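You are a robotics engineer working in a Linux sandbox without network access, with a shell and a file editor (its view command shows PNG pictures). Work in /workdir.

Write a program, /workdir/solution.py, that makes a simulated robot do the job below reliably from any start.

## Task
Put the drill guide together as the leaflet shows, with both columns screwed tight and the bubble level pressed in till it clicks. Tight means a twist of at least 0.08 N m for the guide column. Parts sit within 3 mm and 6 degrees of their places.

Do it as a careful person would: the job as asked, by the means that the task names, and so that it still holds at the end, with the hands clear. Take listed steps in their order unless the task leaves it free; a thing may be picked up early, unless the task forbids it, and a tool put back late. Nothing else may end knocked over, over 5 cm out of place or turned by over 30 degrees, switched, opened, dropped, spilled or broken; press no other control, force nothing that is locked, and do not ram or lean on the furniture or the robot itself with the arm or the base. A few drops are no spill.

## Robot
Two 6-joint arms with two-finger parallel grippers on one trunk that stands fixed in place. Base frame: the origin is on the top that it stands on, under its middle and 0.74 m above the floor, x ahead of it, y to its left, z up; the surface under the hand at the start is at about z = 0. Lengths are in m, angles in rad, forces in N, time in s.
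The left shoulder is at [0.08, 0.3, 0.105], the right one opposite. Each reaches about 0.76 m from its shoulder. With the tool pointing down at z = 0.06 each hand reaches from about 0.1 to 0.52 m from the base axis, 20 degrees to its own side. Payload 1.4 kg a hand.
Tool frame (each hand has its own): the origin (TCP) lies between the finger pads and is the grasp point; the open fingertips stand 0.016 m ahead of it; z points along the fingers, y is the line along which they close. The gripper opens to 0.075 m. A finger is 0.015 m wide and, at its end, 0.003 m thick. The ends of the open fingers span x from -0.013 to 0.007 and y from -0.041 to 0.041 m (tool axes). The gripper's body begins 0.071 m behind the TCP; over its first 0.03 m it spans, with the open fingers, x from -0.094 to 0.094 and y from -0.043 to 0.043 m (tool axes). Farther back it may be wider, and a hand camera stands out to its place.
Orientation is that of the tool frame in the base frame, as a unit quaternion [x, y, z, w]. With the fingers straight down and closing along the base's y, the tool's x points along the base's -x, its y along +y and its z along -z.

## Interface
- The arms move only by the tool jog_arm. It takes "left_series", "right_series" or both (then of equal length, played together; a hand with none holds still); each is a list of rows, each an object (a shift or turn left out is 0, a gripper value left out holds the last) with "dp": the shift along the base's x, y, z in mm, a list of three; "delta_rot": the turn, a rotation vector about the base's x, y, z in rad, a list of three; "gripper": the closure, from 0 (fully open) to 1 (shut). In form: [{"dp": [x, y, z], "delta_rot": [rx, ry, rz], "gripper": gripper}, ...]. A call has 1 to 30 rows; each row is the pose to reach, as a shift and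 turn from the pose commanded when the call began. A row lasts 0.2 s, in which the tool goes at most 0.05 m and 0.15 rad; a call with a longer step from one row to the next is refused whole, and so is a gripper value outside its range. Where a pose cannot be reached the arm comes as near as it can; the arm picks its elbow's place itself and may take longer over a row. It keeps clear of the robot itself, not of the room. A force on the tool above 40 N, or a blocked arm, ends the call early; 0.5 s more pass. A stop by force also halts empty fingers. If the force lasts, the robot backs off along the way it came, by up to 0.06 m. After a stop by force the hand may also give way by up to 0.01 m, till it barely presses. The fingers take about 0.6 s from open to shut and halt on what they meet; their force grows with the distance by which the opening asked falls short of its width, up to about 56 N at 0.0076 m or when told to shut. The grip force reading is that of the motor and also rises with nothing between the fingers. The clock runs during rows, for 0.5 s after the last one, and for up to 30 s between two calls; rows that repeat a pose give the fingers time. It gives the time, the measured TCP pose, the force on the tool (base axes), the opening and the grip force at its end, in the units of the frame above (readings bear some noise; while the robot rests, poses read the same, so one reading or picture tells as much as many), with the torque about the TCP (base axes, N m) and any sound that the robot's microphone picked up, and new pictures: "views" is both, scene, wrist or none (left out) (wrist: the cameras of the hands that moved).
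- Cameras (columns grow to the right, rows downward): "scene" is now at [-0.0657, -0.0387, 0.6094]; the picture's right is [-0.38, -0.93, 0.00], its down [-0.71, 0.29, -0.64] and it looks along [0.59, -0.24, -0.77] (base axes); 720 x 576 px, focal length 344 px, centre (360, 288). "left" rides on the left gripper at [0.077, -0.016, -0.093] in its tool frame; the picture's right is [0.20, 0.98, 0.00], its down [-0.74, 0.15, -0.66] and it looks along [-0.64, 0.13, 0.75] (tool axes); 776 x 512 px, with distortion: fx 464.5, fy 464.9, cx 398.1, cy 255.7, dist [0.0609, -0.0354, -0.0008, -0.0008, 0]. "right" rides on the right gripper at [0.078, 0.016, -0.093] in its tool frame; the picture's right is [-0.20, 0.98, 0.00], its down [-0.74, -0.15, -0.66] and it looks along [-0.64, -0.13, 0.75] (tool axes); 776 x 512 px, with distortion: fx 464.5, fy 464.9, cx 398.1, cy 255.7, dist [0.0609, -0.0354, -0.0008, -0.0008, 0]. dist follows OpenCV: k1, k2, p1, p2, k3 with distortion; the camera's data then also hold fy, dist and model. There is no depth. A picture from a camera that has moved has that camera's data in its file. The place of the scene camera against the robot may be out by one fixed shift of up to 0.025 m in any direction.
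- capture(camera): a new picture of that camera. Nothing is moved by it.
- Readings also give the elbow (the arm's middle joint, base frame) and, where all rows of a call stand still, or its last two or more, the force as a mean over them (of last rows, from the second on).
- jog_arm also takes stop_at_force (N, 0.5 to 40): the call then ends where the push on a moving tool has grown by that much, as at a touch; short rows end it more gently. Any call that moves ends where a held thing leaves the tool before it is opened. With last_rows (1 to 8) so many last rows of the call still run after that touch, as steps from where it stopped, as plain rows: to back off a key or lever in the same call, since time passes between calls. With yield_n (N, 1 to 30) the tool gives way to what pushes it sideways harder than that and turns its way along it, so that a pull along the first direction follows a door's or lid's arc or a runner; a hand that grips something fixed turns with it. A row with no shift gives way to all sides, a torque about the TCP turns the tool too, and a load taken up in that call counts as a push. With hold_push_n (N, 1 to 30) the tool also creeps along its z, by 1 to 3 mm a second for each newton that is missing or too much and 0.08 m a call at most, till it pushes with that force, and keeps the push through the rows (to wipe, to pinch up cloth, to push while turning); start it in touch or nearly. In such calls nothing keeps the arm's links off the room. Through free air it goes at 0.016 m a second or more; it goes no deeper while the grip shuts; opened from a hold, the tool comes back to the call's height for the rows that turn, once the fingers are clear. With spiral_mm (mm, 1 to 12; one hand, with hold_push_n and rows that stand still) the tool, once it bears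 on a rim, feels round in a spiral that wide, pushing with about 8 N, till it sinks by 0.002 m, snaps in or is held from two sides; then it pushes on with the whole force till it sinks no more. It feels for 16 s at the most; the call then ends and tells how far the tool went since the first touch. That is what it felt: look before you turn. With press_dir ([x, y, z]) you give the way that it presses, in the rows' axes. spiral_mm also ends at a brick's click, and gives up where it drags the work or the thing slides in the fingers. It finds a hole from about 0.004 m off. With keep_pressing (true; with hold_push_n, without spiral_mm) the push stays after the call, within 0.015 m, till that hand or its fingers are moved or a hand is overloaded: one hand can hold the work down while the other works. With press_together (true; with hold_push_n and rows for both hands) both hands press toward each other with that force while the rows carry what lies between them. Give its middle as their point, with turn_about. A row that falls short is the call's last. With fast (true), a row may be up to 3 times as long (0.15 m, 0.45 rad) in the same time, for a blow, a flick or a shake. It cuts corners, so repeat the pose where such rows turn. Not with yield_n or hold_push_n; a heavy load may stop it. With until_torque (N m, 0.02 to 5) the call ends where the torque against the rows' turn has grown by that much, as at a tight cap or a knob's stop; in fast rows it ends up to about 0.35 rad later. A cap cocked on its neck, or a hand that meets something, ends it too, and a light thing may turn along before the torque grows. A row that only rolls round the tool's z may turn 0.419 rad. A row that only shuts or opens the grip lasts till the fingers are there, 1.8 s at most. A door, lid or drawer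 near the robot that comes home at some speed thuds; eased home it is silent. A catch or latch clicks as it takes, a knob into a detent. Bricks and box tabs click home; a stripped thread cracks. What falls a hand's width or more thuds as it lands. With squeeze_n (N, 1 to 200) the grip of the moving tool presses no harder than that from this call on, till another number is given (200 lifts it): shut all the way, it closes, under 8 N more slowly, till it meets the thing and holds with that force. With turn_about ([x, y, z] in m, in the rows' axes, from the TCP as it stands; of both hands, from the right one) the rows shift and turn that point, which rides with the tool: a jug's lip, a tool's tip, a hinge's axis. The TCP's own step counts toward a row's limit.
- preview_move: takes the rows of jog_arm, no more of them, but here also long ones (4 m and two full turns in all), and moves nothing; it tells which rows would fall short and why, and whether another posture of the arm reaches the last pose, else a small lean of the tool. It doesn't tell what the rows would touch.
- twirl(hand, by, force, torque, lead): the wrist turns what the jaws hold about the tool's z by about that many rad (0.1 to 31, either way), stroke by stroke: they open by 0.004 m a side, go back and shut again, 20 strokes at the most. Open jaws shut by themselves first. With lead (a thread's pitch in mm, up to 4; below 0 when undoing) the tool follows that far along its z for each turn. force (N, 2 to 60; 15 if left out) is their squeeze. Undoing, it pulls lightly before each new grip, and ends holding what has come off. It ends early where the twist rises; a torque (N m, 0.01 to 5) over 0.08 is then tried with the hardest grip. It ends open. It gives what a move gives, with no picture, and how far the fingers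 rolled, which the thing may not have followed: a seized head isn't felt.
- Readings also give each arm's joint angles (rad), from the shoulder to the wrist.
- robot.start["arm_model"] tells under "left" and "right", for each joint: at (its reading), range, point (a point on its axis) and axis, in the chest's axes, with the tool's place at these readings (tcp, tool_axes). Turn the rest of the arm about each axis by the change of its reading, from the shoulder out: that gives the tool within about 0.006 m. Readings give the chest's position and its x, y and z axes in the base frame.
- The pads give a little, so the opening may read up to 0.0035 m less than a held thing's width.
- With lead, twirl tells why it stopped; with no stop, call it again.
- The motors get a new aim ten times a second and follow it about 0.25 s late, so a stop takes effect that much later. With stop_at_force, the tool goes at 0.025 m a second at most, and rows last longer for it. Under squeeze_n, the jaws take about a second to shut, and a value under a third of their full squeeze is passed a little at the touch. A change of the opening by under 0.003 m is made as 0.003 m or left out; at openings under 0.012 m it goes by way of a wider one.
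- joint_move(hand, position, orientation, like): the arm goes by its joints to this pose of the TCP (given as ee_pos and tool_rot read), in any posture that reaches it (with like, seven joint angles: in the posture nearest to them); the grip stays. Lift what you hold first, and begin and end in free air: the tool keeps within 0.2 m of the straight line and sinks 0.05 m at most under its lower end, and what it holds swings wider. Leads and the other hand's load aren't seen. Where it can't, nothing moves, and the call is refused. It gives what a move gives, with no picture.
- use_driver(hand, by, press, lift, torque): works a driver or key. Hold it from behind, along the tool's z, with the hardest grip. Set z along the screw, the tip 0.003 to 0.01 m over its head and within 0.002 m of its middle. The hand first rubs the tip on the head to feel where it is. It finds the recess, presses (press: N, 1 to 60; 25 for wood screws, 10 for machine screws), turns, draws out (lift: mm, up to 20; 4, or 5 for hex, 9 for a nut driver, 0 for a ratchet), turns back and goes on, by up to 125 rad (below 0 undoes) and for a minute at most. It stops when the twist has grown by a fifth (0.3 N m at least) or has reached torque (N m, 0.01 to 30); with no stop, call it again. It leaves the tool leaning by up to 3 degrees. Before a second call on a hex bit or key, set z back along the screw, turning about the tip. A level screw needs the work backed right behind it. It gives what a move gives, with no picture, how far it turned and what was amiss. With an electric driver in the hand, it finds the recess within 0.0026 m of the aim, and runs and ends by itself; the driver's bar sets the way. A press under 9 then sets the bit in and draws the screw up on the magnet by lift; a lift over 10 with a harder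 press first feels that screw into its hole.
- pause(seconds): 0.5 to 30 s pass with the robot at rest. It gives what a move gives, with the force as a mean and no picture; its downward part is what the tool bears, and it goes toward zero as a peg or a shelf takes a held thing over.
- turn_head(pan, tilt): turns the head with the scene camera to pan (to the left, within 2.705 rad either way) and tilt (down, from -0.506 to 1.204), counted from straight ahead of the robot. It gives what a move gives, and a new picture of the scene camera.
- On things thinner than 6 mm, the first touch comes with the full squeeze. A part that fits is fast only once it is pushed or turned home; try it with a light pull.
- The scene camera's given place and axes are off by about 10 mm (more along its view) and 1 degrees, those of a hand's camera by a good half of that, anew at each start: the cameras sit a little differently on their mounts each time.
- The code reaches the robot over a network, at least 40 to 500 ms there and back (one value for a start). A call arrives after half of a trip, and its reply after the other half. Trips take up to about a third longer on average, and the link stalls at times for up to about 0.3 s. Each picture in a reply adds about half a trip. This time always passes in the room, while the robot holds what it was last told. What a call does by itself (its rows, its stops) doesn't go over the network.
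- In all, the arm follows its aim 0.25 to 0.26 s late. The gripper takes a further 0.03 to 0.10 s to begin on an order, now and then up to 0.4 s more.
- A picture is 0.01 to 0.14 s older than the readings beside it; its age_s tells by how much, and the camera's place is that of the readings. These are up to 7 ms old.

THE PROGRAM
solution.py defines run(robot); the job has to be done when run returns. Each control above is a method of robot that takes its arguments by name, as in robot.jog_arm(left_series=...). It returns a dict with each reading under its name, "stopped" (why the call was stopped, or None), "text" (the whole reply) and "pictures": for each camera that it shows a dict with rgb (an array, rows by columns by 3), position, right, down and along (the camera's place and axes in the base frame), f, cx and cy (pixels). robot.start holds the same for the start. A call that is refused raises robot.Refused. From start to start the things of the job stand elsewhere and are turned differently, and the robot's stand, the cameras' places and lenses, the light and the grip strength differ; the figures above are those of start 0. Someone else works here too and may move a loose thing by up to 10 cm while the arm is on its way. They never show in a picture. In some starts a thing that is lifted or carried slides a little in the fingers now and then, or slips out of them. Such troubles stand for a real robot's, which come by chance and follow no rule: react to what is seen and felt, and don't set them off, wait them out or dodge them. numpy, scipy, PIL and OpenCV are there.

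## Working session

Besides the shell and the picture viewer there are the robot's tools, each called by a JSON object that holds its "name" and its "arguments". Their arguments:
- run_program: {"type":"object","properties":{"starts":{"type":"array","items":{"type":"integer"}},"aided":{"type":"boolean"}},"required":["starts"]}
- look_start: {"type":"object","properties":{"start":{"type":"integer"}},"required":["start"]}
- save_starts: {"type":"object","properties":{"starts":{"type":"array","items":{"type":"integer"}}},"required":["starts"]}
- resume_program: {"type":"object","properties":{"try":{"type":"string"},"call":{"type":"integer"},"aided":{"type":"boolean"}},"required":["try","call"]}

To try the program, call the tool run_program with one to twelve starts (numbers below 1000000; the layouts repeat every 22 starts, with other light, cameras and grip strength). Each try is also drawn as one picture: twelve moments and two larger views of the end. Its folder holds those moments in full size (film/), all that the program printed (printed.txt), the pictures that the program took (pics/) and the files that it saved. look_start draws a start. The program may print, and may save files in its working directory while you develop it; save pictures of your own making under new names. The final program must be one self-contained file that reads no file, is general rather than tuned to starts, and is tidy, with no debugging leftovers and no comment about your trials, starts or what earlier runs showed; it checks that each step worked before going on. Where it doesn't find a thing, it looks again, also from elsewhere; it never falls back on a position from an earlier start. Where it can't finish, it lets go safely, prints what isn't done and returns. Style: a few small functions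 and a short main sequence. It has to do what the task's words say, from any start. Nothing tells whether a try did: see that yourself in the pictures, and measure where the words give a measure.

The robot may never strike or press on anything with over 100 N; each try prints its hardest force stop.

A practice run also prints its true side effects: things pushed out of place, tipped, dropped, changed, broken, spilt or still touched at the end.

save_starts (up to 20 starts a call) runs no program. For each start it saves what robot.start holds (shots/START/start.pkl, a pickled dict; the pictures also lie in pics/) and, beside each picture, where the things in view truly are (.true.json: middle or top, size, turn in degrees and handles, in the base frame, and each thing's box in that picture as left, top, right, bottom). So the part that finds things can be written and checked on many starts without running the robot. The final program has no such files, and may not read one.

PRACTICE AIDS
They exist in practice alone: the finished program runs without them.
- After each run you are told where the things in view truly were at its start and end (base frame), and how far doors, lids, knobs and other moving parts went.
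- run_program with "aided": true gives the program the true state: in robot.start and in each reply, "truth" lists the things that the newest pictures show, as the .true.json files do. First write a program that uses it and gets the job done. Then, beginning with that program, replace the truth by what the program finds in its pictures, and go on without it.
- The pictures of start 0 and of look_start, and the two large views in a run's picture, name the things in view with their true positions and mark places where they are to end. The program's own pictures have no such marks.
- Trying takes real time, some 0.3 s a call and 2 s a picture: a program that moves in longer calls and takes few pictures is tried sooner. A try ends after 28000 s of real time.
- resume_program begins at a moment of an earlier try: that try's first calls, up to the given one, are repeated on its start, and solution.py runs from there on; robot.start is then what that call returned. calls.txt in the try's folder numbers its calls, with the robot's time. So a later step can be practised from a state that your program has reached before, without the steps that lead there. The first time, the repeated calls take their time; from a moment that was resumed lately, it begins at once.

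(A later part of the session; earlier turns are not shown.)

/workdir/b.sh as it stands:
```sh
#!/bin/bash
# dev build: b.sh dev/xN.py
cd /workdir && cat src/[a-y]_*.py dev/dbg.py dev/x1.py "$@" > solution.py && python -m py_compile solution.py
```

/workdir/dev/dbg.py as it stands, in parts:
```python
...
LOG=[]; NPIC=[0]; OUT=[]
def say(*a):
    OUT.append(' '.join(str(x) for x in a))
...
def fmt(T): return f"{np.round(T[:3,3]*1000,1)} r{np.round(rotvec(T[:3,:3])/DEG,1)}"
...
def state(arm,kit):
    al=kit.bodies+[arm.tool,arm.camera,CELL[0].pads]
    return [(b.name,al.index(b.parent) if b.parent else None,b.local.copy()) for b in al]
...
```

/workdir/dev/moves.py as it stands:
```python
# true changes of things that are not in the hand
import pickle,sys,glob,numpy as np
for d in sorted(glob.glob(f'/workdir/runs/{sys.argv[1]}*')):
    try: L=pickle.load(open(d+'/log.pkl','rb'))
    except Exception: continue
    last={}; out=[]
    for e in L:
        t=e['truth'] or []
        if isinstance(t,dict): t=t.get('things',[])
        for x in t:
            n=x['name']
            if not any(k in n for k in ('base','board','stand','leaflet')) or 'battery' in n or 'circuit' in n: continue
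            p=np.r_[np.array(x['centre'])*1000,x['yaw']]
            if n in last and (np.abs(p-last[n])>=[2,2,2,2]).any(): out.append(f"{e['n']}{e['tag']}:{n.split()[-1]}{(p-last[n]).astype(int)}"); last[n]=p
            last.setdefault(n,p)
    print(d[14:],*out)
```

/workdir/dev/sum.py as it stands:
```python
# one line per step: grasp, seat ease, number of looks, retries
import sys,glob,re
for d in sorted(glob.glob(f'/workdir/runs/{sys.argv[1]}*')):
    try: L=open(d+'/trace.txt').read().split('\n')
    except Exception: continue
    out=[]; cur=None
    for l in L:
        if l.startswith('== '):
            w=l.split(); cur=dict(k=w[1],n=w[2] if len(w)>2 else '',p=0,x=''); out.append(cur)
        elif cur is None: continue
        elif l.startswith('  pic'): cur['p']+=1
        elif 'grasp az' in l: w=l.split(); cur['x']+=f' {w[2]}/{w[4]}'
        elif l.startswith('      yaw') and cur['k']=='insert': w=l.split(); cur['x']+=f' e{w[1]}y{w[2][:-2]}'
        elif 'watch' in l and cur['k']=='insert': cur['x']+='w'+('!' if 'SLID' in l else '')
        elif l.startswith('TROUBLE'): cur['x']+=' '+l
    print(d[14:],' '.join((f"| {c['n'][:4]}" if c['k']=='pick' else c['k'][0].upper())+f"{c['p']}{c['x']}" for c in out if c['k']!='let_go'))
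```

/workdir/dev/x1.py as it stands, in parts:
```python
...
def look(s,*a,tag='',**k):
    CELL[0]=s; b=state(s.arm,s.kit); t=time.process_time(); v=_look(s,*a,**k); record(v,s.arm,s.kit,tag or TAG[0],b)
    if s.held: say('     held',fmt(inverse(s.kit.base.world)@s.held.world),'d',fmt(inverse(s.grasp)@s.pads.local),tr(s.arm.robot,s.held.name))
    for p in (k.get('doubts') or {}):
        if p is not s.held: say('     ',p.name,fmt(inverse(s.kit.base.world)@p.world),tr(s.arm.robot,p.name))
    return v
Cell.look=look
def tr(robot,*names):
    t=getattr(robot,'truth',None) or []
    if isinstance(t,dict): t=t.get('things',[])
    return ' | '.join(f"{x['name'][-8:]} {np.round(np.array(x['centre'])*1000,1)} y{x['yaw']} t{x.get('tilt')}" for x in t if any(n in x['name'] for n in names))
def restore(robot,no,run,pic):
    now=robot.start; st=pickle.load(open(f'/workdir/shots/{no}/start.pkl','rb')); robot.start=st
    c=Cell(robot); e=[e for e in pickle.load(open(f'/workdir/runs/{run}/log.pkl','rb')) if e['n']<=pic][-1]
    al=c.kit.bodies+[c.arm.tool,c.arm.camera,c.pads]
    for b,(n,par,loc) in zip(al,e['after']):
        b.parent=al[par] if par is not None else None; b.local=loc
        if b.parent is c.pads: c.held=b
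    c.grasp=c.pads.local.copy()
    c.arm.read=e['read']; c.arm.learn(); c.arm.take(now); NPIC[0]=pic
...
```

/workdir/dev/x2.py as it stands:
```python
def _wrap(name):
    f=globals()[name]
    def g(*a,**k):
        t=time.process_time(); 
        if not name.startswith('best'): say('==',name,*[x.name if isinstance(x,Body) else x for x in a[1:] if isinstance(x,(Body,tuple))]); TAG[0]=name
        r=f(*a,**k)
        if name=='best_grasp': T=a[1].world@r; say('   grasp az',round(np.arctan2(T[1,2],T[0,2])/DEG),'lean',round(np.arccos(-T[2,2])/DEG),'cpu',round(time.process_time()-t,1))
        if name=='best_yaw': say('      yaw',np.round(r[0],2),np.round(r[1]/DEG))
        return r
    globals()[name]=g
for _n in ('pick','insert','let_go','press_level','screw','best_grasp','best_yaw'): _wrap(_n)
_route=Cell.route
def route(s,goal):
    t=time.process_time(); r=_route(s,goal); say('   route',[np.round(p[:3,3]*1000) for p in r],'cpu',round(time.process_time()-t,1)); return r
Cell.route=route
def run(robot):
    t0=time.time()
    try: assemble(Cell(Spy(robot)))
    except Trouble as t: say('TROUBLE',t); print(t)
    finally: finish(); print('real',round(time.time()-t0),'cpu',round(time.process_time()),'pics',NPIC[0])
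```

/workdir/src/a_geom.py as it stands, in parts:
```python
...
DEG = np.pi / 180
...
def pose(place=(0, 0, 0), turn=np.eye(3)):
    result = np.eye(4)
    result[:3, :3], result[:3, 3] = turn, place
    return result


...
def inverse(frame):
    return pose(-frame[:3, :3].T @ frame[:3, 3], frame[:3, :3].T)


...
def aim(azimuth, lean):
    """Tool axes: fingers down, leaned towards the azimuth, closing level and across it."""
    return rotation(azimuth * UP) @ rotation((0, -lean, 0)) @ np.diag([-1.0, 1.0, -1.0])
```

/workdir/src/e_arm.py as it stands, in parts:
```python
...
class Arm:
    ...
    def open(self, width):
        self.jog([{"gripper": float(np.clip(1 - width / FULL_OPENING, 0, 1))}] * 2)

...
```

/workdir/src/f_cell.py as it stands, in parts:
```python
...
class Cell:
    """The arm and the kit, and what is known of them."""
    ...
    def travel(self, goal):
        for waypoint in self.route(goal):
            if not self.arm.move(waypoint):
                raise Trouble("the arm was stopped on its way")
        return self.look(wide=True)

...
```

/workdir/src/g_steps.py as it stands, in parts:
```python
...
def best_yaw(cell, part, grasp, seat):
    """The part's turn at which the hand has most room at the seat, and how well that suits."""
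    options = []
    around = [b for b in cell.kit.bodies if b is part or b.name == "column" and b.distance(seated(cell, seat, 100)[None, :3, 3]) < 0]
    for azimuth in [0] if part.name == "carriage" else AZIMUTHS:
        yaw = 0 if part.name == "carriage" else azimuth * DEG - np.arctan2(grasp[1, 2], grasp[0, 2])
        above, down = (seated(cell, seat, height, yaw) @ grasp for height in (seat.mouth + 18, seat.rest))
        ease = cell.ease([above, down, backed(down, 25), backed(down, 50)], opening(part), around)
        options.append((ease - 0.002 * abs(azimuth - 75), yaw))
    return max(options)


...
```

```bash
cd /workdir && python - <<'E'
s=open('dev/x1.py').read()
s=s.replace("Cell.look=look\n","""Cell.look=look
_watch=Cell.watch
def watch(s,v):
    g=s.grasp; _watch(s,v); LOG[-1]['after']=state(s.arm,s.kit)
    say('     watch',fmt(inverse(s.kit.base.world)@s.held.world),'d',fmt(inverse(g)@s.pads.local),v.support[s.held][0],round(v.support[s.held][1],2),'SLID' if g is not s.grasp else '')
Cell.watch=watch
_refit=Cell.refit
def refit(s,v,b,m,w):
    l=m.local; h=v.support[b]; r=_refit(s,v,b,m,w)
    if r: say('     REFIT',b.name,fmt(inverse(l)@m.local),np.round(h,2),np.round(v.support[b],2))
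    return r
Cell.refit=refit
""")
s=s.replace("""fmt(inverse(s.kit.base.world)@s.held.world),'d',fmt(inverse(s.grasp)@s.pads.local),tr(s.arm.robot,s.held.name))""","""fmt(inverse(s.kit.base.world)@s.held.world),tr(s.arm.robot,s.held.name))""")
s=s.replace("if any(n in x['name'] for n in names))","if any(' '+n in x['name'] for n in names))")
open('dev/x1.py','w').write(s)
s=open('src/g_steps.py').read()
s=s.replace("options.append((ease - 0.002 * abs(azimuth - 75), yaw))","options.append((ease - 0.005 * abs(azimuth - 75), yaw))")
s=s.rstrip()+'''
    cell.travel(pose((0.33, -0.26, 0.15), aim(50 * DEG, 25 * DEG)))
'''
open('src/g_steps.py','w').write(s)
E
./b.sh dev/x2.py
```

```text
(no output)
```

{"name": "run_program", "arguments": {"starts": [12,13,14,15,16,18,19,20,21,0,1,2], "aided": true}}

```text
start 12: the program ran to its end; ended at 1072 s after 655 calls; force stops 0; side effects: none; picture: runs/021_start12/film.png
truly, at the start (base frame, m): drill guide base middle [0.405, -0.116, 0.033], turned -1.0 degrees; guide bushing middle [0.188, -0.203, 0.026], turned -1.0 degrees; fence pin middle [0.24, -0.204, 0.033], turned -1.0 degrees; fence pin middle [0.286, -0.205, 0.033], turned -1.0 degrees; return spring middle [0.216, -0.139, 0.047], turned -1.0 degrees; return spring middle [0.281, -0.141, 0.047], turned -1.0 degrees; guide carriage middle [0.584, -0.163, 0.024], turned -1.0 degrees; drill spindle middle [0.606, -0.083, 0.079], turned -1.0 degrees; bubble level middle [0.543, -0.218, 0.02], turned -1.0 degrees; guide column middle [0.181, -0.075, 0.087], turned -1.0 degrees; guide column middle [0.256, -0.077, 0.087], turned -1.0 degrees; drill guide parts board middle [0.404, -0.146, 0.013], turned -1.0 degrees; drill guide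 leaflet middle [0.503, 0.13, 0.133], turned 5.0 degrees; bit stand middle [0.606, -0.083, 0.043], turned -1.0 degrees
truly, at the end (base frame, m): drill guide base middle [0.405, -0.116, 0.033], turned -2.0 degrees; guide bushing middle [0.405, -0.116, 0.041], turned -14.0 degrees; fence pin middle [0.382, -0.08, 0.049], turned 7.0 degrees; fence pin middle [0.43, -0.081, 0.049], turned 6.0 degrees; return spring middle [0.357, -0.114, 0.077], turned -13.0 degrees; return spring middle [0.452, -0.118, 0.077], turned -12.0 degrees; guide carriage middle [0.405, -0.117, 0.124], turned -2.0 degrees; drill spindle middle [0.405, -0.116, 0.109], turned 27.0 degrees; bubble level middle [0.404, -0.15, 0.044], turned 18.0 degrees; guide column middle [0.357, -0.115, 0.117], turned -1.0 degrees; guide column middle [0.453, -0.118, 0.117], turned -21.0 degrees; drill guide parts board middle [0.404, -0.146, 0.013], turned -1.0 degrees; drill guide leaflet middle [0.503, 0.13, 0.133], turned 5.0 degrees; bit stand middle [0.606, -0.084, 0.043], turned -1.0 degrees
real 1922 cpu 89 pics 219

start 13: the program ran to its end; ended at 179 s after 151 calls; force stops 0; side effects: guide board is still touched; picture: runs/021_start13/film.png
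truly, at the start (base frame, m): drill guide base middle [0.411, -0.103, 0.033], turned -1.0 degrees; guide bushing middle [0.195, -0.193, 0.026], turned -1.0 degrees; fence pin middle [0.247, -0.193, 0.033], turned -1.0 degrees; fence pin middle [0.293, -0.194, 0.033], turned -1.0 degrees; return spring middle [0.223, -0.129, 0.047], turned -1.0 degrees; return spring middle [0.288, -0.13, 0.047], turned -1.0 degrees; guide carriage middle [0.591, -0.147, 0.024], turned -1.0 degrees; drill spindle middle [0.611, -0.066, 0.079], turned -1.0 degrees; bubble level middle [0.55, -0.202, 0.02], turned -1.0 degrees; guide column middle [0.186, -0.066, 0.087], turned -1.0 degrees; guide column middle [0.261, -0.066, 0.087], turned -1.0 degrees; drill guide leaflet middle [0.472, 0.121, 0.133], turned -2.0 degrees; drill guide parts board middle [0.411, -0.133, 0.013], turned -1.0 degrees; bit stand middle [0.612, -0.067, 0.043], turned -1.0 degrees
truly, at the end (base frame, m): drill guide base middle [0.411, -0.103, 0.033], turned -1.0 degrees; guide bushing middle [0.411, -0.103, 0.041], turned 87.0 degrees; fence pin middle [0.387, -0.067, 0.049], turned 7.0 degrees; fence pin middle [0.435, -0.067, 0.049], turned 6.0 degrees; return spring middle [0.223, -0.129, 0.047], turned -1.0 degrees; return spring middle [0.288, -0.13, 0.047], turned -1.0 degrees; guide carriage middle [0.591, -0.147, 0.024], turned -1.0 degrees; drill spindle middle [0.611, -0.066, 0.079], turned -1.0 degrees; bubble level middle [0.411, -0.137, 0.044], turned 6.0 degrees; guide column middle [0.186, -0.066, 0.087], turned -1.0 degrees; guide column middle [0.261, -0.067, 0.087], turned -1.0 degrees; bit stand middle [0.612, -0.067, 0.043], turned -1.0 degrees; drill guide parts board middle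 [0.411, -0.133, 0.013], turned -1.0 degrees; drill guide leaflet middle [0.472, 0.121, 0.133], turned -2.0 degrees; teal t-shirt middle [0.952, 0.013, 0.044], its own corners (two of the hem, then the upper outer ends) [[1.046, 0.021, 0.003], [0.942, -0.006, 0.002], [1.033, 0.142, 0.012], [1.021, -0.046, 0.001]], the middle of its top edge [0.842, 0.045, 0.004], 12% lying open
the carriage is not where it was
real 286 cpu 25 pics 60

start 14: the program ran to its end; ended at 1005 s after 642 calls; force stops 0; side effects: none; picture: runs/021_start14/film.png
truly, at the start (base frame, m): drill guide base middle [0.404, -0.11, 0.033], turned 3.0 degrees; guide bushing middle [0.195, -0.215, 0.026], turned 3.0 degrees; fence pin middle [0.247, -0.212, 0.033], turned 3.0 degrees; fence pin middle [0.292, -0.209, 0.033], turned 3.0 degrees; return spring middle [0.218, -0.149, 0.047], turned 3.0 degrees; return spring middle [0.283, -0.145, 0.047], turned 3.0 degrees; guide carriage middle [0.586, -0.142, 0.024], turned 3.0 degrees; drill spindle middle [0.602, -0.06, 0.079], turned 3.0 degrees; bubble level middle [0.549, -0.2, 0.02], turned 3.0 degrees; guide column middle [0.177, -0.088, 0.087], turned 3.0 degrees; guide column middle [0.252, -0.084, 0.087], turned 3.0 degrees; drill guide leaflet middle [0.428, 0.162, 0.133], turned 16.0 degrees; drill guide parts board middle [0.406, -0.14, 0.013], turned 3.0 degrees; bit stand middle [0.602, -0.061, 0.043], turned 3.0 degrees
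truly, at the end (base frame, m): drill guide base middle [0.405, -0.111, 0.033], turned 3.0 degrees; guide bushing middle [0.405, -0.11, 0.041], turned 5.0 degrees; fence pin middle [0.379, -0.076, 0.049], turned 5.0 degrees; fence pin middle [0.427, -0.073, 0.049], turned 6.0 degrees; return spring middle [0.356, -0.113, 0.077], turned -7.0 degrees; return spring middle [0.452, -0.108, 0.077], turned -15.0 degrees; guide carriage middle [0.405, -0.111, 0.124], turned 3.0 degrees; drill spindle middle [0.406, -0.11, 0.109], turned 31.0 degrees; bubble level middle [0.407, -0.144, 0.044], turned 14.0 degrees; guide column middle [0.357, -0.113, 0.117], turned 9.0 degrees; guide column middle [0.453, -0.108, 0.117], turned -13.0 degrees; drill guide leaflet middle [0.428, 0.162, 0.133], turned 16.0 degrees; drill guide parts board middle [0.406, -0.14, 0.013], turned 3.0 degrees; bit stand middle [0.602, -0.061, 0.043], turned 3.0 degrees
real 1868 cpu 87 pics 209

start 15: the program ran to its end; ended at 1046 s after 577 calls; force stops 0; side effects: none; picture: runs/021_start15/film.png
truly, at the start (base frame, m): drill guide base middle [0.403, -0.115, 0.033], turned 0.0 degrees; guide bushing middle [0.187, -0.206, 0.026], turned 0.0 degrees; fence pin middle [0.239, -0.206, 0.033], turned 0.0 degrees; fence pin middle [0.285, -0.206, 0.033], turned 0.0 degrees; return spring middle [0.215, -0.142, 0.047], turned 0.0 degrees; return spring middle [0.28, -0.142, 0.047], turned 0.0 degrees; guide carriage middle [0.582, -0.158, 0.024], turned 0.0 degrees; drill spindle middle [0.603, -0.077, 0.079], turned 0.0 degrees; bubble level middle [0.542, -0.213, 0.02], turned 0.0 degrees; guide column middle [0.178, -0.079, 0.087], turned 0.0 degrees; guide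 column middle [0.253, -0.079, 0.087], turned 0.0 degrees; drill guide leaflet middle [0.423, 0.176, 0.133], turned -3.0 degrees; drill guide parts board middle [0.403, -0.145, 0.013], turned 0.0 degrees; bit stand middle [0.603, -0.078, 0.043], turned 0.0 degrees
truly, at the end (base frame, m): drill guide base middle [0.403, -0.115, 0.033], turned 0.0 degrees; guide bushing middle [0.403, -0.114, 0.041], turned 69.0 degrees; fence pin middle [0.379, -0.079, 0.049], turned 9.0 degrees; fence pin middle [0.428, -0.079, 0.049], turned 10.0 degrees; return spring middle [0.215, -0.142, 0.047], turned -7.0 degrees; return spring middle [0.451, -0.115, 0.077], turned -9.0 degrees; guide carriage middle [0.488, -0.219, 0.024], turned -1.0 degrees; drill spindle middle [0.603, -0.077, 0.079], turned 0.0 degrees; guide column middle [0.355, -0.115, 0.117], turned 11.0 degrees; guide column middle [0.451, -0.115, 0.117], turned -10.0 degrees; drill guide leaflet middle [0.423, 0.176, 0.133], turned -3.0 degrees; drill guide parts board middle [0.403, -0.145, 0.013], turned 0.0 degrees; bit stand middle [0.603, -0.078, 0.043], turned 0.0 degrees
the arm was stopped on its way
real 1851 cpu 71 pics 172

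start 16: the program ran to its end; ended at 159 s after 154 calls; force stops 0; side effects: none; picture: runs/021_start16/film.png
truly, at the start (base frame, m): drill guide base middle [0.403, -0.115, 0.033], turned -1.0 degrees; guide bushing middle [0.187, -0.205, 0.026], turned -1.0 degrees; fence pin middle [0.239, -0.206, 0.033], turned -1.0 degrees; fence pin middle [0.285, -0.206, 0.033], turned -1.0 degrees; return spring middle [0.215, -0.141, 0.047], turned -1.0 degrees; return spring middle [0.28, -0.142, 0.047], turned -1.0 degrees; guide carriage middle [0.583, -0.159, 0.024], turned -1.0 degrees; drill spindle middle [0.603, -0.079, 0.079], turned -1.0 degrees; bubble level middle [0.542, -0.215, 0.02], turned -1.0 degrees; guide column middle [0.179, -0.078, 0.087], turned -1.0 degrees; guide column middle [0.254, -0.079, 0.087], turned -1.0 degrees; drill guide leaflet middle [0.434, 0.166, 0.133], turned 4.0 degrees; drill guide parts board middle [0.403, -0.145, 0.013], turned -1.0 degrees; bit stand middle [0.604, -0.08, 0.043], turned -1.0 degrees
truly, at the end (base frame, m): drill guide base middle [0.403, -0.115, 0.033], turned -1.0 degrees; guide bushing middle [0.404, -0.115, 0.041], turned 86.0 degrees; fence pin middle [0.38, -0.079, 0.049], turned 7.0 degrees; fence pin middle [0.428, -0.079, 0.049], turned 7.0 degrees; return spring middle [0.215, -0.141, 0.047], turned -1.0 degrees; return spring middle [0.28, -0.142, 0.047], turned -1.0 degrees; guide carriage middle [0.529, -0.205, 0.024], turned 0.0 degrees; drill spindle middle [0.603, -0.079, 0.079], turned -1.0 degrees; bubble level middle [0.403, -0.149, 0.044], turned 6.0 degrees; guide column middle [0.179, -0.078, 0.087], turned -1.0 degrees; guide column middle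 [0.254, -0.079, 0.087], turned -1.0 degrees; drill guide parts board middle [0.403, -0.145, 0.013], turned -1.0 degrees; drill guide leaflet middle [0.434, 0.166, 0.133], turned 4.0 degrees; bit stand middle [0.604, -0.08, 0.043], turned -1.0 degrees
the arm was stopped on its way
real 254 cpu 23 pics 61

start 18: the program ran to its end; ended at 1008 s after 633 calls; force stops 0; side effects: none; picture: runs/021_start18/film.png
truly, at the start (base frame, m): drill guide base middle [0.406, -0.109, 0.033], turned 3.0 degrees; guide bushing middle [0.197, -0.214, 0.026], turned 3.0 degrees; fence pin middle [0.249, -0.211, 0.033], turned 3.0 degrees; fence pin middle [0.295, -0.208, 0.033], turned 3.0 degrees; return spring middle [0.22, -0.148, 0.047], turned 3.0 degrees; return spring middle [0.285, -0.144, 0.047], turned 3.0 degrees; guide carriage middle [0.588, -0.14, 0.024], turned 3.0 degrees; drill spindle middle [0.603, -0.059, 0.079], turned 3.0 degrees; bubble level middle [0.552, -0.199, 0.02], turned 3.0 degrees; guide column middle [0.179, -0.088, 0.087], turned 3.0 degrees; guide column middle [0.254, -0.083, 0.087], turned 3.0 degrees; drill guide parts board middle [0.408, -0.139, 0.013], turned 3.0 degrees; drill guide leaflet middle [0.438, 0.162, 0.133], turned -6.0 degrees; bit stand middle [0.603, -0.059, 0.043], turned 3.0 degrees
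truly, at the end (base frame, m): drill guide base middle [0.407, -0.109, 0.033], turned 3.0 degrees; guide bushing middle [0.407, -0.109, 0.041], turned 18.0 degrees; fence pin middle [0.381, -0.074, 0.049], turned 7.0 degrees; fence pin middle [0.429, -0.071, 0.049], turned 6.0 degrees; return spring middle [0.359, -0.112, 0.077], turned -5.0 degrees; return spring middle [0.454, -0.106, 0.077], turned -14.0 degrees; guide carriage middle [0.408, -0.109, 0.124], turned 4.0 degrees; drill spindle middle [0.407, -0.108, 0.109], turned 37.0 degrees; bubble level middle [0.409, -0.143, 0.044], turned 17.0 degrees; guide column middle [0.359, -0.112, 0.117], turned 7.0 degrees; guide column middle [0.455, -0.106, 0.117], turned -14.0 degrees; drill guide leaflet middle [0.438, 0.162, 0.133], turned -6.0 degrees; drill guide parts board middle [0.409, -0.139, 0.013], turned 3.0 degrees; bit stand middle [0.604, -0.059, 0.043], turned 3.0 degrees
real 1859 cpu 85 pics 208

start 19: the program ran to its end; ended at 1284 s after 705 calls; force stops 0; side effects: none; picture: runs/021_start19/film.png
truly, at the start (base frame, m): drill guide base middle [0.406, -0.089, 0.033], turned -4.0 degrees; guide bushing middle [0.184, -0.164, 0.026], turned -4.0 degrees; fence pin middle [0.236, -0.168, 0.033], turned -4.0 degrees; fence pin middle [0.282, -0.172, 0.033], turned -4.0 degrees; return spring middle [0.216, -0.102, 0.047], turned -4.0 degrees; return spring middle [0.281, -0.107, 0.047], turned -4.0 degrees; guide carriage middle [0.582, -0.145, 0.024], turned -4.0 degrees; drill spindle middle [0.608, -0.066, 0.079], turned -4.0 degrees; bubble level middle [0.538, -0.197, 0.02], turned -4.0 degrees; guide column middle [0.184, -0.037, 0.087], turned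 -4.0 degrees; guide column middle [0.259, -0.042, 0.087], turned -4.0 degrees; drill guide leaflet middle [0.4, 0.167, 0.133], turned 10.0 degrees; drill guide parts board middle [0.403, -0.119, 0.013], turned -4.0 degrees; bit stand middle [0.608, -0.067, 0.043], turned -4.0 degrees
truly, at the end (base frame, m): drill guide base middle [0.405, -0.089, 0.033], turned -4.0 degrees; guide bushing middle [0.405, -0.089, 0.041], turned -21.0 degrees; fence pin middle [0.384, -0.052, 0.049], turned -1.0 degrees; fence pin middle [0.432, -0.055, 0.049], turned -10.0 degrees; return spring middle [0.358, -0.086, 0.077], turned -1.0 degrees; return spring middle [0.453, -0.093, 0.077], turned -20.0 degrees; guide carriage middle [0.405, -0.089, 0.124], turned -4.0 degrees; drill spindle middle [0.405, -0.089, 0.109], turned 57.0 degrees; bubble level middle [0.403, -0.123, 0.044], turned 9.0 degrees; guide column middle [0.358, -0.086, 0.117], turned -14.0 degrees; guide column middle [0.453, -0.093, 0.117], turned -28.0 degrees; drill guide leaflet middle [0.4, 0.167, 0.133], turned 10.0 degrees; drill guide parts board middle [0.403, -0.119, 0.013], turned -4.0 degrees; bit stand middle [0.608, -0.067, 0.043], turned -4.0 degrees
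real 2203 cpu 90 pics 241

start 20: the program ran to its end; ended at 122 s after 89 calls; force stops 0; side effects: none; picture: runs/021_start20/film.png
truly, at the start (base frame, m): drill guide base middle [0.408, -0.093, 0.033], turned -2.0 degrees; guide bushing middle [0.19, -0.176, 0.026], turned -2.0 degrees; fence pin middle [0.242, -0.178, 0.033], turned -2.0 degrees; fence pin middle [0.288, -0.18, 0.033], turned -2.0 degrees; return spring middle [0.219, -0.113, 0.047], turned -2.0 degrees; return spring middle [0.284, -0.116, 0.047], turned -2.0 degrees; guide carriage middle [0.586, -0.143, 0.024], turned -2.0 degrees; drill spindle middle [0.61, -0.063, 0.079], turned -2.0 degrees; bubble level middle [0.544, -0.197, 0.02], turned -2.0 degrees; guide column middle [0.185, -0.049, 0.087], turned -2.0 degrees; guide column middle [0.26, -0.052, 0.087], turned -2.0 degrees; drill guide leaflet middle [0.495, 0.158, 0.133], turned 12.0 degrees; drill guide parts board middle [0.407, -0.123, 0.013], turned -2.0 degrees; bit stand middle [0.61, -0.064, 0.043], turned -2.0 degrees
truly, at the end (base frame, m): drill guide base middle [0.408, -0.093, 0.033], turned -2.0 degrees; guide bushing middle [0.409, -0.093, 0.041], turned -5.0 degrees; fence pin middle [0.242, -0.178, 0.033], turned -5.0 degrees; fence pin middle [0.434, -0.059, 0.049], turned 4.0 degrees; return spring middle [0.219, -0.113, 0.047], turned -2.0 degrees; return spring middle [0.284, -0.116, 0.047], turned -2.0 degrees; guide carriage middle [0.586, -0.143, 0.024], turned -2.0 degrees; drill spindle middle [0.61, -0.063, 0.079], turned -2.0 degrees; guide column middle [0.185, -0.049, 0.087], turned -2.0 degrees; guide column middle [0.26, -0.052, 0.087], turned -2.0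 degrees; drill guide leaflet middle [0.495, 0.158, 0.133], turned 12.0 degrees; drill guide parts board middle [0.407, -0.123, 0.013], turned -2.0 degrees; bit stand middle [0.61, -0.064, 0.043], turned -2.0 degrees
the pin is not in the hand
real 179 cpu 15 pics 38

start 21: the program ran to its end; ended at 182 s after 183 calls; force stops 0; side effects: guide column1 is still touched; picture: runs/021_start21/film.png
truly, at the start (base frame, m): drill guide base middle [0.407, -0.09, 0.033], turned -3.0 degrees; guide bushing middle [0.188, -0.172, 0.026], turned -3.0 degrees; fence pin middle [0.24, -0.174, 0.033], turned -3.0 degrees; fence pin middle [0.286, -0.176, 0.033], turned -3.0 degrees; return spring middle [0.218, -0.109, 0.047], turned -3.0 degrees; return spring middle [0.283, -0.112, 0.047], turned -3.0 degrees; guide carriage middle [0.585, -0.14, 0.024], turned -3.0 degrees; drill spindle middle [0.609, -0.06, 0.079], turned -3.0 degrees; bubble level middle [0.542, -0.194, 0.02], turned -3.0 degrees; guide column middle [0.184, -0.045, 0.087], turned -3.0 degrees; guide column middle [0.259, -0.048, 0.087], turned -3.0 degrees; drill guide leaflet middle [0.41, 0.164, 0.133], turned 7.0 degrees; drill guide parts board middle [0.406, -0.12, 0.013], turned -3.0 degrees; bit stand middle [0.608, -0.061, 0.043], turned -3.0 degrees
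truly, at the end (base frame, m): drill guide base middle [0.407, -0.09, 0.033], turned -3.0 degrees; guide bushing middle [0.407, -0.09, 0.041], turned 81.0 degrees; fence pin middle [0.384, -0.053, 0.049], turned 1.0 degrees; fence pin middle [0.432, -0.055, 0.049], turned 0.0 degrees; return spring middle [0.218, -0.109, 0.047], turned -3.0 degrees; return spring middle [0.283, -0.112, 0.047], turned -3.0 degrees; guide carriage middle [0.487, -0.198, 0.024], turned -3.0 degrees; drill spindle middle [0.608, -0.06, 0.079], turned -3.0 degrees; guide column middle [0.184, -0.045, 0.087], turned -3.0 degrees; guide column middle [0.263, -0.047, 0.087], turned -3.0 degrees; drill guide leaflet middle [0.41, 0.164, 0.133], turned 7.0 degrees; drill guide parts board middle [0.406, -0.12, 0.013], turned -3.0 degrees; bit stand middle [0.609, -0.061, 0.043], turned -3.0 degrees
the column is not where it was
real 306 cpu 29 pics 73

start 0: the program ran to its end; ended at 1102 s after 637 calls; force stops 0; side effects: none; picture: runs/021_start0/film.png
truly, at the start (base frame, m): drill guide base middle [0.415, -0.108, 0.033], turned -4.0 degrees; guide bushing middle [0.195, -0.185, 0.026], turned -4.0 degrees; fence pin middle [0.247, -0.189, 0.033], turned -4.0 degrees; fence pin middle [0.293, -0.192, 0.033], turned -4.0 degrees; return spring middle [0.226, -0.123, 0.047], turned -4.0 degrees; return spring middle [0.291, -0.127, 0.047], turned -4.0 degrees; guide carriage middle [0.592, -0.161, 0.024], turned -4.0 degrees; drill spindle middle [0.617, -0.082, 0.079], turned -4.0 degrees; bubble level middle [0.549, -0.215, 0.02], turned -4.0 degrees; guide column middle [0.193, -0.058, 0.087], turned -4.0 degrees; guide column middle [0.268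, -0.063, 0.087], turned -4.0 degrees; drill guide leaflet middle [0.451, 0.154, 0.133], turned 9.0 degrees; drill guide parts board middle [0.413, -0.137, 0.013], turned -4.0 degrees; bit stand middle [0.617, -0.083, 0.043], turned -4.0 degrees
truly, at the end (base frame, m): drill guide base middle [0.416, -0.108, 0.033], turned -4.0 degrees; guide bushing middle [0.416, -0.108, 0.041], turned 4.0 degrees; fence pin middle [0.395, -0.07, 0.049], turned 1.0 degrees; fence pin middle [0.442, -0.073, 0.049], turned 0.0 degrees; return spring middle [0.369, -0.104, 0.077], turned -11.0 degrees; return spring middle [0.464, -0.11, 0.077], turned -9.0 degrees; guide carriage middle [0.417, -0.108, 0.124], turned -4.0 degrees; drill spindle middle [0.416, -0.108, 0.109], turned 20.0 degrees; bubble level middle [0.414, -0.141, 0.044], turned 2.0 degrees; guide column middle [0.368, -0.104, 0.117], turned 3.0 degrees; guide column middle [0.464, -0.111, 0.117], turned -18.0 degrees; drill guide leaflet middle [0.451, 0.154, 0.133], turned 9.0 degrees; drill guide parts board middle [0.414, -0.137, 0.013], turned -4.0 degrees; bit stand middle [0.618, -0.083, 0.043], turned -4.0 degrees
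real 1936 cpu 81 pics 211

start 1: the program ran to its end; ended at 916 s after 588 calls; force stops 0; side effects: none; picture: runs/021_start1/film.png
truly, at the start (base frame, m): drill guide base middle [0.405, -0.108, 0.033], turned -2.0 degrees; guide bushing middle [0.187, -0.192, 0.026], turned -2.0 degrees; fence pin middle [0.239, -0.194, 0.033], turned -2.0 degrees; fence pin middle [0.285, -0.195, 0.033], turned -2.0 degrees; return spring middle [0.216, -0.129, 0.047], turned -2.0 degrees; return spring middle [0.281, -0.131, 0.047], turned -2.0 degrees; guide carriage middle [0.583, -0.157, 0.024], turned -2.0 degrees; drill spindle middle [0.606, -0.077, 0.079], turned -2.0 degrees; bubble level middle [0.541, -0.211, 0.02], turned -2.0 degrees; guide column middle [0.181, -0.065, 0.087], turned -2.0 degrees; guide column middle [0.256, -0.067, 0.087], turned -2.0 degrees; drill guide leaflet middle [0.484, 0.152, 0.133], turned -1.0 degrees; drill guide parts board middle [0.404, -0.138, 0.013], turned -2.0 degrees; bit stand middle [0.606, -0.077, 0.043], turned -2.0 degrees
truly, at the end (base frame, m): drill guide base middle [0.405, -0.108, 0.033], turned -2.0 degrees; fence pin middle [0.383, -0.071, 0.049], turned 4.0 degrees; fence pin middle [0.431, -0.073, 0.049], turned 3.0 degrees; return spring middle [0.358, -0.105, 0.077], turned -20.0 degrees; guide carriage middle [0.406, -0.108, 0.124], turned -2.0 degrees; drill spindle middle [0.606, -0.078, 0.079], turned -10.0 degrees; bubble level middle [0.404, -0.142, 0.044], turned 4.0 degrees; guide column middle [0.357, -0.106, 0.117], turned 5.0 degrees; guide column middle [0.453, -0.11, 0.117], turned -15.0 degrees; bit stand middle [0.607, -0.078, 0.043], turned -2.0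 degrees; drill guide leaflet middle [0.484, 0.152, 0.133], turned -1.0 degrees; drill guide parts board middle [0.404, -0.138, 0.013], turned -2.0 degrees; teal t-shirt middle [0.952, 0.013, 0.044], its own corners (two of the hem, then the upper outer ends) [[1.046, 0.021, 0.003], [0.942, -0.006, 0.002], [1.033, 0.142, 0.012], [1.021, -0.046, 0.001]], the middle of its top edge [0.842, 0.045, 0.004], 12% lying open
the spindle is not in the hand
real 1711 cpu 76 pics 185

start 2: the program ran to its end; ended at 667 s after 525 calls; force stops 0; side effects: guide column0 is still touched; picture: runs/021_start2/film.png
truly, at the start (base frame, m): drill guide base middle [0.405, -0.112, 0.033], turned 0.0 degrees; return spring middle [0.217, -0.14, 0.047], turned 0.0 degrees; return spring middle [0.282, -0.14, 0.047], turned 0.0 degrees; guide carriage middle [0.585, -0.153, 0.024], turned 0.0 degrees; guide column middle [0.254, -0.077, 0.087], turned 0.0 degrees; drill guide leaflet middle [0.505, 0.168, 0.133], turned 18.0 degrees; drill guide parts board middle [0.405, -0.142, 0.013], turned 0.0 degrees; bit stand middle [0.604, -0.073, 0.043], turned 0.0 degrees; pack bottom shell middle [0.466, 0.121, -0.183], turned 0.0 degrees; battery parts board middle [0.466, 0.091, -0.188], turned 0.0 degrees; contact carrier middle [0.631, 0.186, -0.176], turned 0.0 degrees
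truly, at the end (base frame, m): drill guide base middle [0.402, -0.113, 0.033], turned 3.0 degrees; guide bushing middle [0.402, -0.112, 0.041], turned 84.0 degrees; fence pin middle [0.376, -0.078, 0.049], turned 11.0 degrees; fence pin middle [0.424, -0.076, 0.049], turned 12.0 degrees; return spring middle [0.216, -0.14, 0.047], turned 0.0 degrees; return spring middle [0.281, -0.14, 0.047], turned 0.0 degrees; guide carriage middle [0.492, -0.217, 0.024], turned 0.0 degrees; drill spindle middle [0.604, -0.073, 0.079], turned 0.0 degrees; guide column middle [0.353, -0.116, 0.134], turned 11.0 degrees; guide column middle [0.45, -0.11, 0.117], turned -18.0 degrees; drill guide parts board middle [0.404, -0.142, 0.013], turned 0.0 degrees; drill guide leaflet middle [0.505, 0.168, 0.133], turned 18.0 degrees; bit stand middle [0.604, -0.074, 0.043], turned 0.0 degrees; pack bottom shell middle [0.466, 0.121, -0.183], turned 0.0 degrees; battery parts board middle [0.466, 0.091, -0.188], turned 0.0 degrees; contact carrier middle [0.631, 0.186, -0.176], turned 0.0 degrees
the column does not go into its place
real 1332 cpu 71 pics 204
```

```bash
cd /workdir; python dev/sum.py 021; python dev/moves.py 021 | grep :; grep -n "REFIT" runs/021*/trace.txt | cut -c1-200
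```

```text
021_start0 | bush5 70/5 I8 e0.87y5w | pin5 70/15 I8 e0.98y5w | pin5 70/15 I4 e0.98y6w | leve5 70/20 I4 e0.98y5w P3 | carr5 -5/32 I7 e0.62y0w | colu5 70/22 I6 e0.92y-14w S22 | colu5 70/22 I4 e0.98y5w S22 | spri5 70/45 I13 e0.98y-5w | spri5 80/45 I12 e0.98y-5w | carr5 -5/32 I8 e0.62y0w | spin5 60/62 I11 e0.92y26w
021_start1 | bush5 -10/5 I5 e0.86y87w | pin5 70/15 I7 e0.98y6w | pin5 70/15 I4 e0.98y7w | leve5 70/20 I5 e0.92y6w P3 | carr5 -4/32 I3 e0.62y0w | colu5 70/22 I5 e0.92y-14w S22 | colu5 70/22 I3 e0.98y7w S22 | spri5 70/45 I11 e0.92y-14w | spri5 80/45 I11 e0.98y-14w | carr5 -4/32 I9 e0.62y0w | spin4 70/62 TROUBLE the spindle is not in the hand
021_start12 | bush5 80/12 I11 e0.77y-12w | pin5 70/15 I6 e0.98y8w | pin5 70/15 I8 e0.98y9w | leve5 60/20 I4 e0.97y19w P3 | carr5 -1/32 I5 e0.62y0w | colu5 70/22 I3 e0.83y-22w S22 | colu5 70/22 I7 e0.98y-2w S22 | spri5 70/45 I14 e0.92y-11w | spri5 80/45 I14 e0.98y-11w | carr5 -2/32 I10 e0.62y0w | spin5 50/55 I11 e0.49y29w
021_start13 | bush5 -10/5 I4 e0.9y88w | pin5 70/15 I8 e0.98y7w | pin5 70/15 I4 e0.98y8w | leve5 70/20 I5 e0.98y7w P3 | carr3 -3/32 TROUBLE the carriage is not where it was
021_start14 | bush5 80/5 I9 e0.87y2w | pin5 80/15 I6 e0.98y2w | pin5 80/15 I5 e0.98y1w | leve5 70/20 I4 e0.98y12w! P3 | carr5 2/32 I3 e0.62y0w | colu5 80/22 I8 e0.92y-19w S22 | colu5 80/22 I9 e0.98y2w S22 | spri5 80/45 I10 e0.92y-19w | spri5 80/45 I10 e0.98y-8w | carr5 2/32 I9 e0.62y0w | spin5 60/55 I10 e0.51y22w
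021_start15 | bush5 0/5 I5 e0.88y69w | pin5 70/15 I6 e0.98y9w | pin5 70/15 I10 e0.98y9w | leve5 70/20 I8 e0.96y9w P3 | carr5 -1/32 I4 e0.62y0w | colu5 70/22 I6 e0.92y-12w S23 | colu5 70/22 I5 e0.98y9w S30 | spri5 70/45 I10 e0.92y-11w | spri5 80/45 I0 e0.98y-11 TROUBLE the arm was stopped on its way
021_start16 | bush5 -10/5 I5 e0.93y87w | pin5 70/15 I4 e0.98y8w | pin5 70/15 I6 e0.98y8w | leve5 70/20 I5 e0.98y7w P3 | carr5 -3/32 I0 e0.62y0 TROUBLE the arm was stopped on its way
021_start18 | bush5 70/5 I8 e0.88y13w | pin5 80/15 I6 e0.98y3w | pin5 80/15 I5 e0.98y3w | leve5 70/20 I5 e0.96y13w P3 | carr5 3/32 I3 e0.62y0w | colu5 80/22 I4 e0.92y-17w S22 | colu5 80/22 I5 e0.98y3w S22 | spri5 80/45 I13 e0.92y-18w | spri5 80/45 I10 e0.98y-7w | carr5 2/32 I9 e0.62y0w | spin5 50/55 I14 e0.55y33w
021_start19 | bush5 80/12 I8 e0.9y-16w | pin5 70/15 I7 e0.98y-6w | pin5 70/15 I8 e0.98y4w | leve5 60/20 I8 e0.98y14w P3 | carr5 -6/32 I8 e0.62y0w | colu5 70/22 I4 e0.88y-26w S23 | colu5 70/22 I4 e0.98y4w S22 | spri5 70/45 I16 e0.92y-16w | spri5 70/45 I12 e0.98y4w | carr5 -6/32 I11 e0.48y0w | spin5 50/55 I28 e0.53y34www!
021_start2 | bush5 0/5 I4 e0.89y81w | pin5 70/15 I5 e0.98y9w | pin5 70/15 I9 e0.98y10w | leve5 70/20 I8 e0.98y9w P3 | carr5 -1/32 I7 e0.62y0w | colu5 70/22 I5 e0.88y-21w S22 | colu5 70/22 I91 e0.98y10w!ww!ww!www!ww!www TROUBLE the column does not go into its place
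021_start20 | bush5 70/5 I9 e0.77y-3w | pin5 70/15 I6 e0.98y7w | pin4 70/15 TROUBLE the pin is not in the hand
021_start21 | bush5 -10/5 I5 e0.87y85w | pin5 70/15 I7 e0.98y4w | pin5 70/15 I6 e0.98y5w | leve5 70/20 I4 e0.91y5w P3 | carr5 -5/32 I6 e0.62y0w | colu2 70/22 TROUBLE the column is not where it was
021_start2 155insert:base[-2  0  0  1] 203insert:base[-1  0  0  2]
runs/021_start0/trace.txt:87:     REFIT pin [-1.5 -0.1  1.8] r[ 0.   1.8 -0. ] [41.    0.76] [41.    0.93]
runs/021_start1/trace.txt:78:     REFIT pin [-1.9 -0.1  2.2] r[ 0.1  2.3 -0. ] [41.    0.71] [40.    0.88]
runs/021_start14/trace.txt:203:     REFIT level [ 0.6 -0.  -0.7] r[-0.  -1.3  0. ] [28.    0.79] [28.    0.96]
runs/021_start14/trace.txt:751:     REFIT base [1.2 2.5 0. ] r[ 0.  -0.  -0.6] [15.  0.] [15.  1.]
runs/021_start19/trace.txt:971:     REFIT spindle [ 0.7  0.1 -1.4] r[-0.3  2.2  0.4] [97.    0.42] [107.     0.84]
runs/021_start2/trace.txt:487:     REFIT column [ 2.8 -0.1 -0.8] r[-0.3 -0.3  0.1] [71.    0.32] [70.    0.53]
runs/021_start2/trace.txt:496:     REFIT column [ 8.3  0.1 -3.4] r[-0.3 -6.   0.1] [69.    0.55] [76.    0.83]
runs/021_start2/trace.txt:535:     REFIT column [ 0.9  0.2 -0.4] r[-0.2  2.2  0.1] [76.    0.62] [70.    0.93]
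runs/021_start2/trace.txt:580:     REFIT column [ 1.   0.2 -0.4] r[-0.2  2.3  0.1] [70.    0.64] [64.    0.88]
runs/021_start2/trace.txt:659:     REFIT column [ 1.   0.3 -0.4] r[-0.4  1.3  0.2] [63.    0.71] [62.    0.87]
runs/021_start2/trace.txt:699:     REFIT base [-6.6 -5.9 -0. ] r[-0.   0.   0.5] [40.  0.] [31.  1.]
runs/021_start2/trace.txt:703:     REFIT base [4.9 4.4 0. ] r[-0.   0.  -0.1] [44.  0.] [48.    0.88]
runs/021_start2/trace.txt:706:     REFIT column [ 1.   0.2 -0.4] r[-0.1  1.9  0. ] [61.    0.64] [57.    0.89]
runs/021_start20/trace.txt:137:     REFIT pin [1.2 2.5 0. ] r[0. 0. 0.] [54.    0.54] [54.    0.72]
runs/021_start21/trace.txt:182:     REFIT level [ 1.3 -0.4  0. ] r[0. 0. 0.] [27.    0.33] [24.    0.67]
runs/021_start21/trace.txt:297:     REFIT base [-7.4  0.  -0. ] r[-0.  -0.   0.3] [116.    0.4] [115.     0.58]
```

```bash
cd /workdir
for s in 15 16 20 1; do echo "--- $s"; tail -7 runs/021_start$s/trace.txt | cut -c1-250; done
```

```text
--- 15
     held [-189.6  -29.2   26.3] r[0.5 0.1 0.6] n spring [ 214. -143.   51.] y-5.0 t1 | n spring [ 451. -115.   77.] y-9.0 t0
     watch [-189.   -29.    26.7] r[ 0.7 -0.4  0.6] d [-0.3 -0.1 -0.2] r[ 0.3 -0.3 -0.3] 69 0.61 
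== insert spring Seat(at=(-48, 0), mouth=180, rest=42, home=30.1)
      yaw 0.98 -11.0
   route [array([317., -93., 299.]), array([ 355., -114.,  266.])] cpu 0.3
  [577] t1046 n11 dp[103.   49.2 204.7] dr[-0.4  0.4 -7.6]  -> [ 243.7 -128.9  155.2] F[1.4 0.  0.5] M[-0.05 -0.01 -0.03] w4.7 gf0.0 >> stopped in row 3 (right hand): the held thing left the tool; the commanded pose is now the measured one
TROUBLE the arm was stopped on its way
--- 16
     held [174.1 -44.5  11.3] r[-0.3  1.8 -0.1] carriage [ 577. -162.   35.] y0.0 t2
     watch [173.8 -44.5  11.4] r[-0.4  1.8  0.2] d [ 0.3 -0.1 -0.2] r[-0.1  0.  -0.3] 134 0.86 
== insert carriage Seat(at=(85, -105), mouth=0, rest=0, home=0)
      yaw 0.62 0.0
   route [array([ 462., -236.,   95.]), array([ 440., -223.,   51.])] cpu 0.1
  [154] t159 n6 dp[-70.1 -69.3  49.2] dr[ 0.1 -0.9  0.1]  -> [ 473.7 -226.   107.8] F[ 1.  -1.1  0.1] M[ 0.    0.   -0.01] w0.0 gf42.5 >> stopped in row 6 (right hand): the held thing left the tool; the commanded pose is now the measured one
TROUBLE the arm was stopped on its way
--- 20
     REFIT pin [1.2 2.5 0. ] r[0. 0. 0.] [54.    0.54] [54.    0.72]
  pic37 pick tcp[ 241.6 -178.    51.4] off[ 0.9  0.1 -0.3] sk[-1.  -0.8 -1.5] boar267/0.86 base152/0.74 pin54/0.72 colu93/0.94 spri46/0.85 spri35/0.97 carr48/0.90 stan23/0.83
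  [87] t119 n4 dp[0 0 0] dr[0. 0. 0.] g1.00 squeeze_n=30 -> [ 241.1 -178.2   51.4] F[-1.7 -0.1 -0.6] M[-0.01  0.    0.02] w10.8 gf30.5
  pic38 pick tcp[ 241.6 -177.5   51.2] off[ 0.5  0.7 -0.2] sk[-0.9 -0.9 -1.4] boar269/0.87 base190/0.72 bush23/1.00 colu91/0.93 spri69/0.91 carr47/0.98 stan22/0.86
      pin [-160.4  -88.2    0.1] r[-0.3  0.2 -0.1] ence pin [ 242. -178.   33.] y-3.0 t0 | ence pin [434. -59.  49.] y4.0 t0
  [89] t122 n4 dp[ 0.  0. 30.] dr[0. 0. 0.]  -> [ 241.3 -178.9   81.1] F[ 1.7  1.2 -2.1] M[-0.03 -0.04 -0.04] w0.0 gf12.3 >> stopped in row 4 (right hand): the held thing left the tool; the commanded pose is now the measured one
TROUBLE the pin is not in the hand
--- 1
  [584] t912 n3 dp[ 5.5 20.   4.5] dr[ 0.1  0.  -0.2]  -> [604.4 -80.6 132.9] F[-3.6 -1.5 -1.8] M[ 0.02 -0.04  0.02] w36.7 gf0.1
  pic184 pick tcp[606.3 -87.1 128.5] off[ 1.9 -6.5 -4.4] sk[-1.4  1.5 -2. ] stan39/0.79 spin127/0.78
  [586] t914 n4 dp[0 0 0] dr[0. 0. 0.] g1.00 squeeze_n=40 -> [604.4 -79.1 132.4] F[5.3 0.4 1.6] M[0.03 0.07 0.02] w18.4 gf39.1
  pic185 pick tcp[606.7 -85.3 127.6] off[ 2.3 -6.2 -4.8] sk[-1.4  1.5 -2. ] stan42/0.86 spin106/0.88
      spindle [200.9  39.9   3.8] r[ 0.7 -0.4  0.5]  spindle [606. -78.  79.] y-1.0 t1
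  [588] t916 n8 dp[ 0.  0. 64.] dr[0. 0. 0.]  -> [604.5 -80.3 175.9] F[-1.  -0.2  0.1] M[ 0.02  0.   -0.03] w0.0 gf9.3 >> stopped in row 5 (right hand): the held thing left the tool; the commanded pose is now the measured one
TROUBLE the spindle is not in the hand
```

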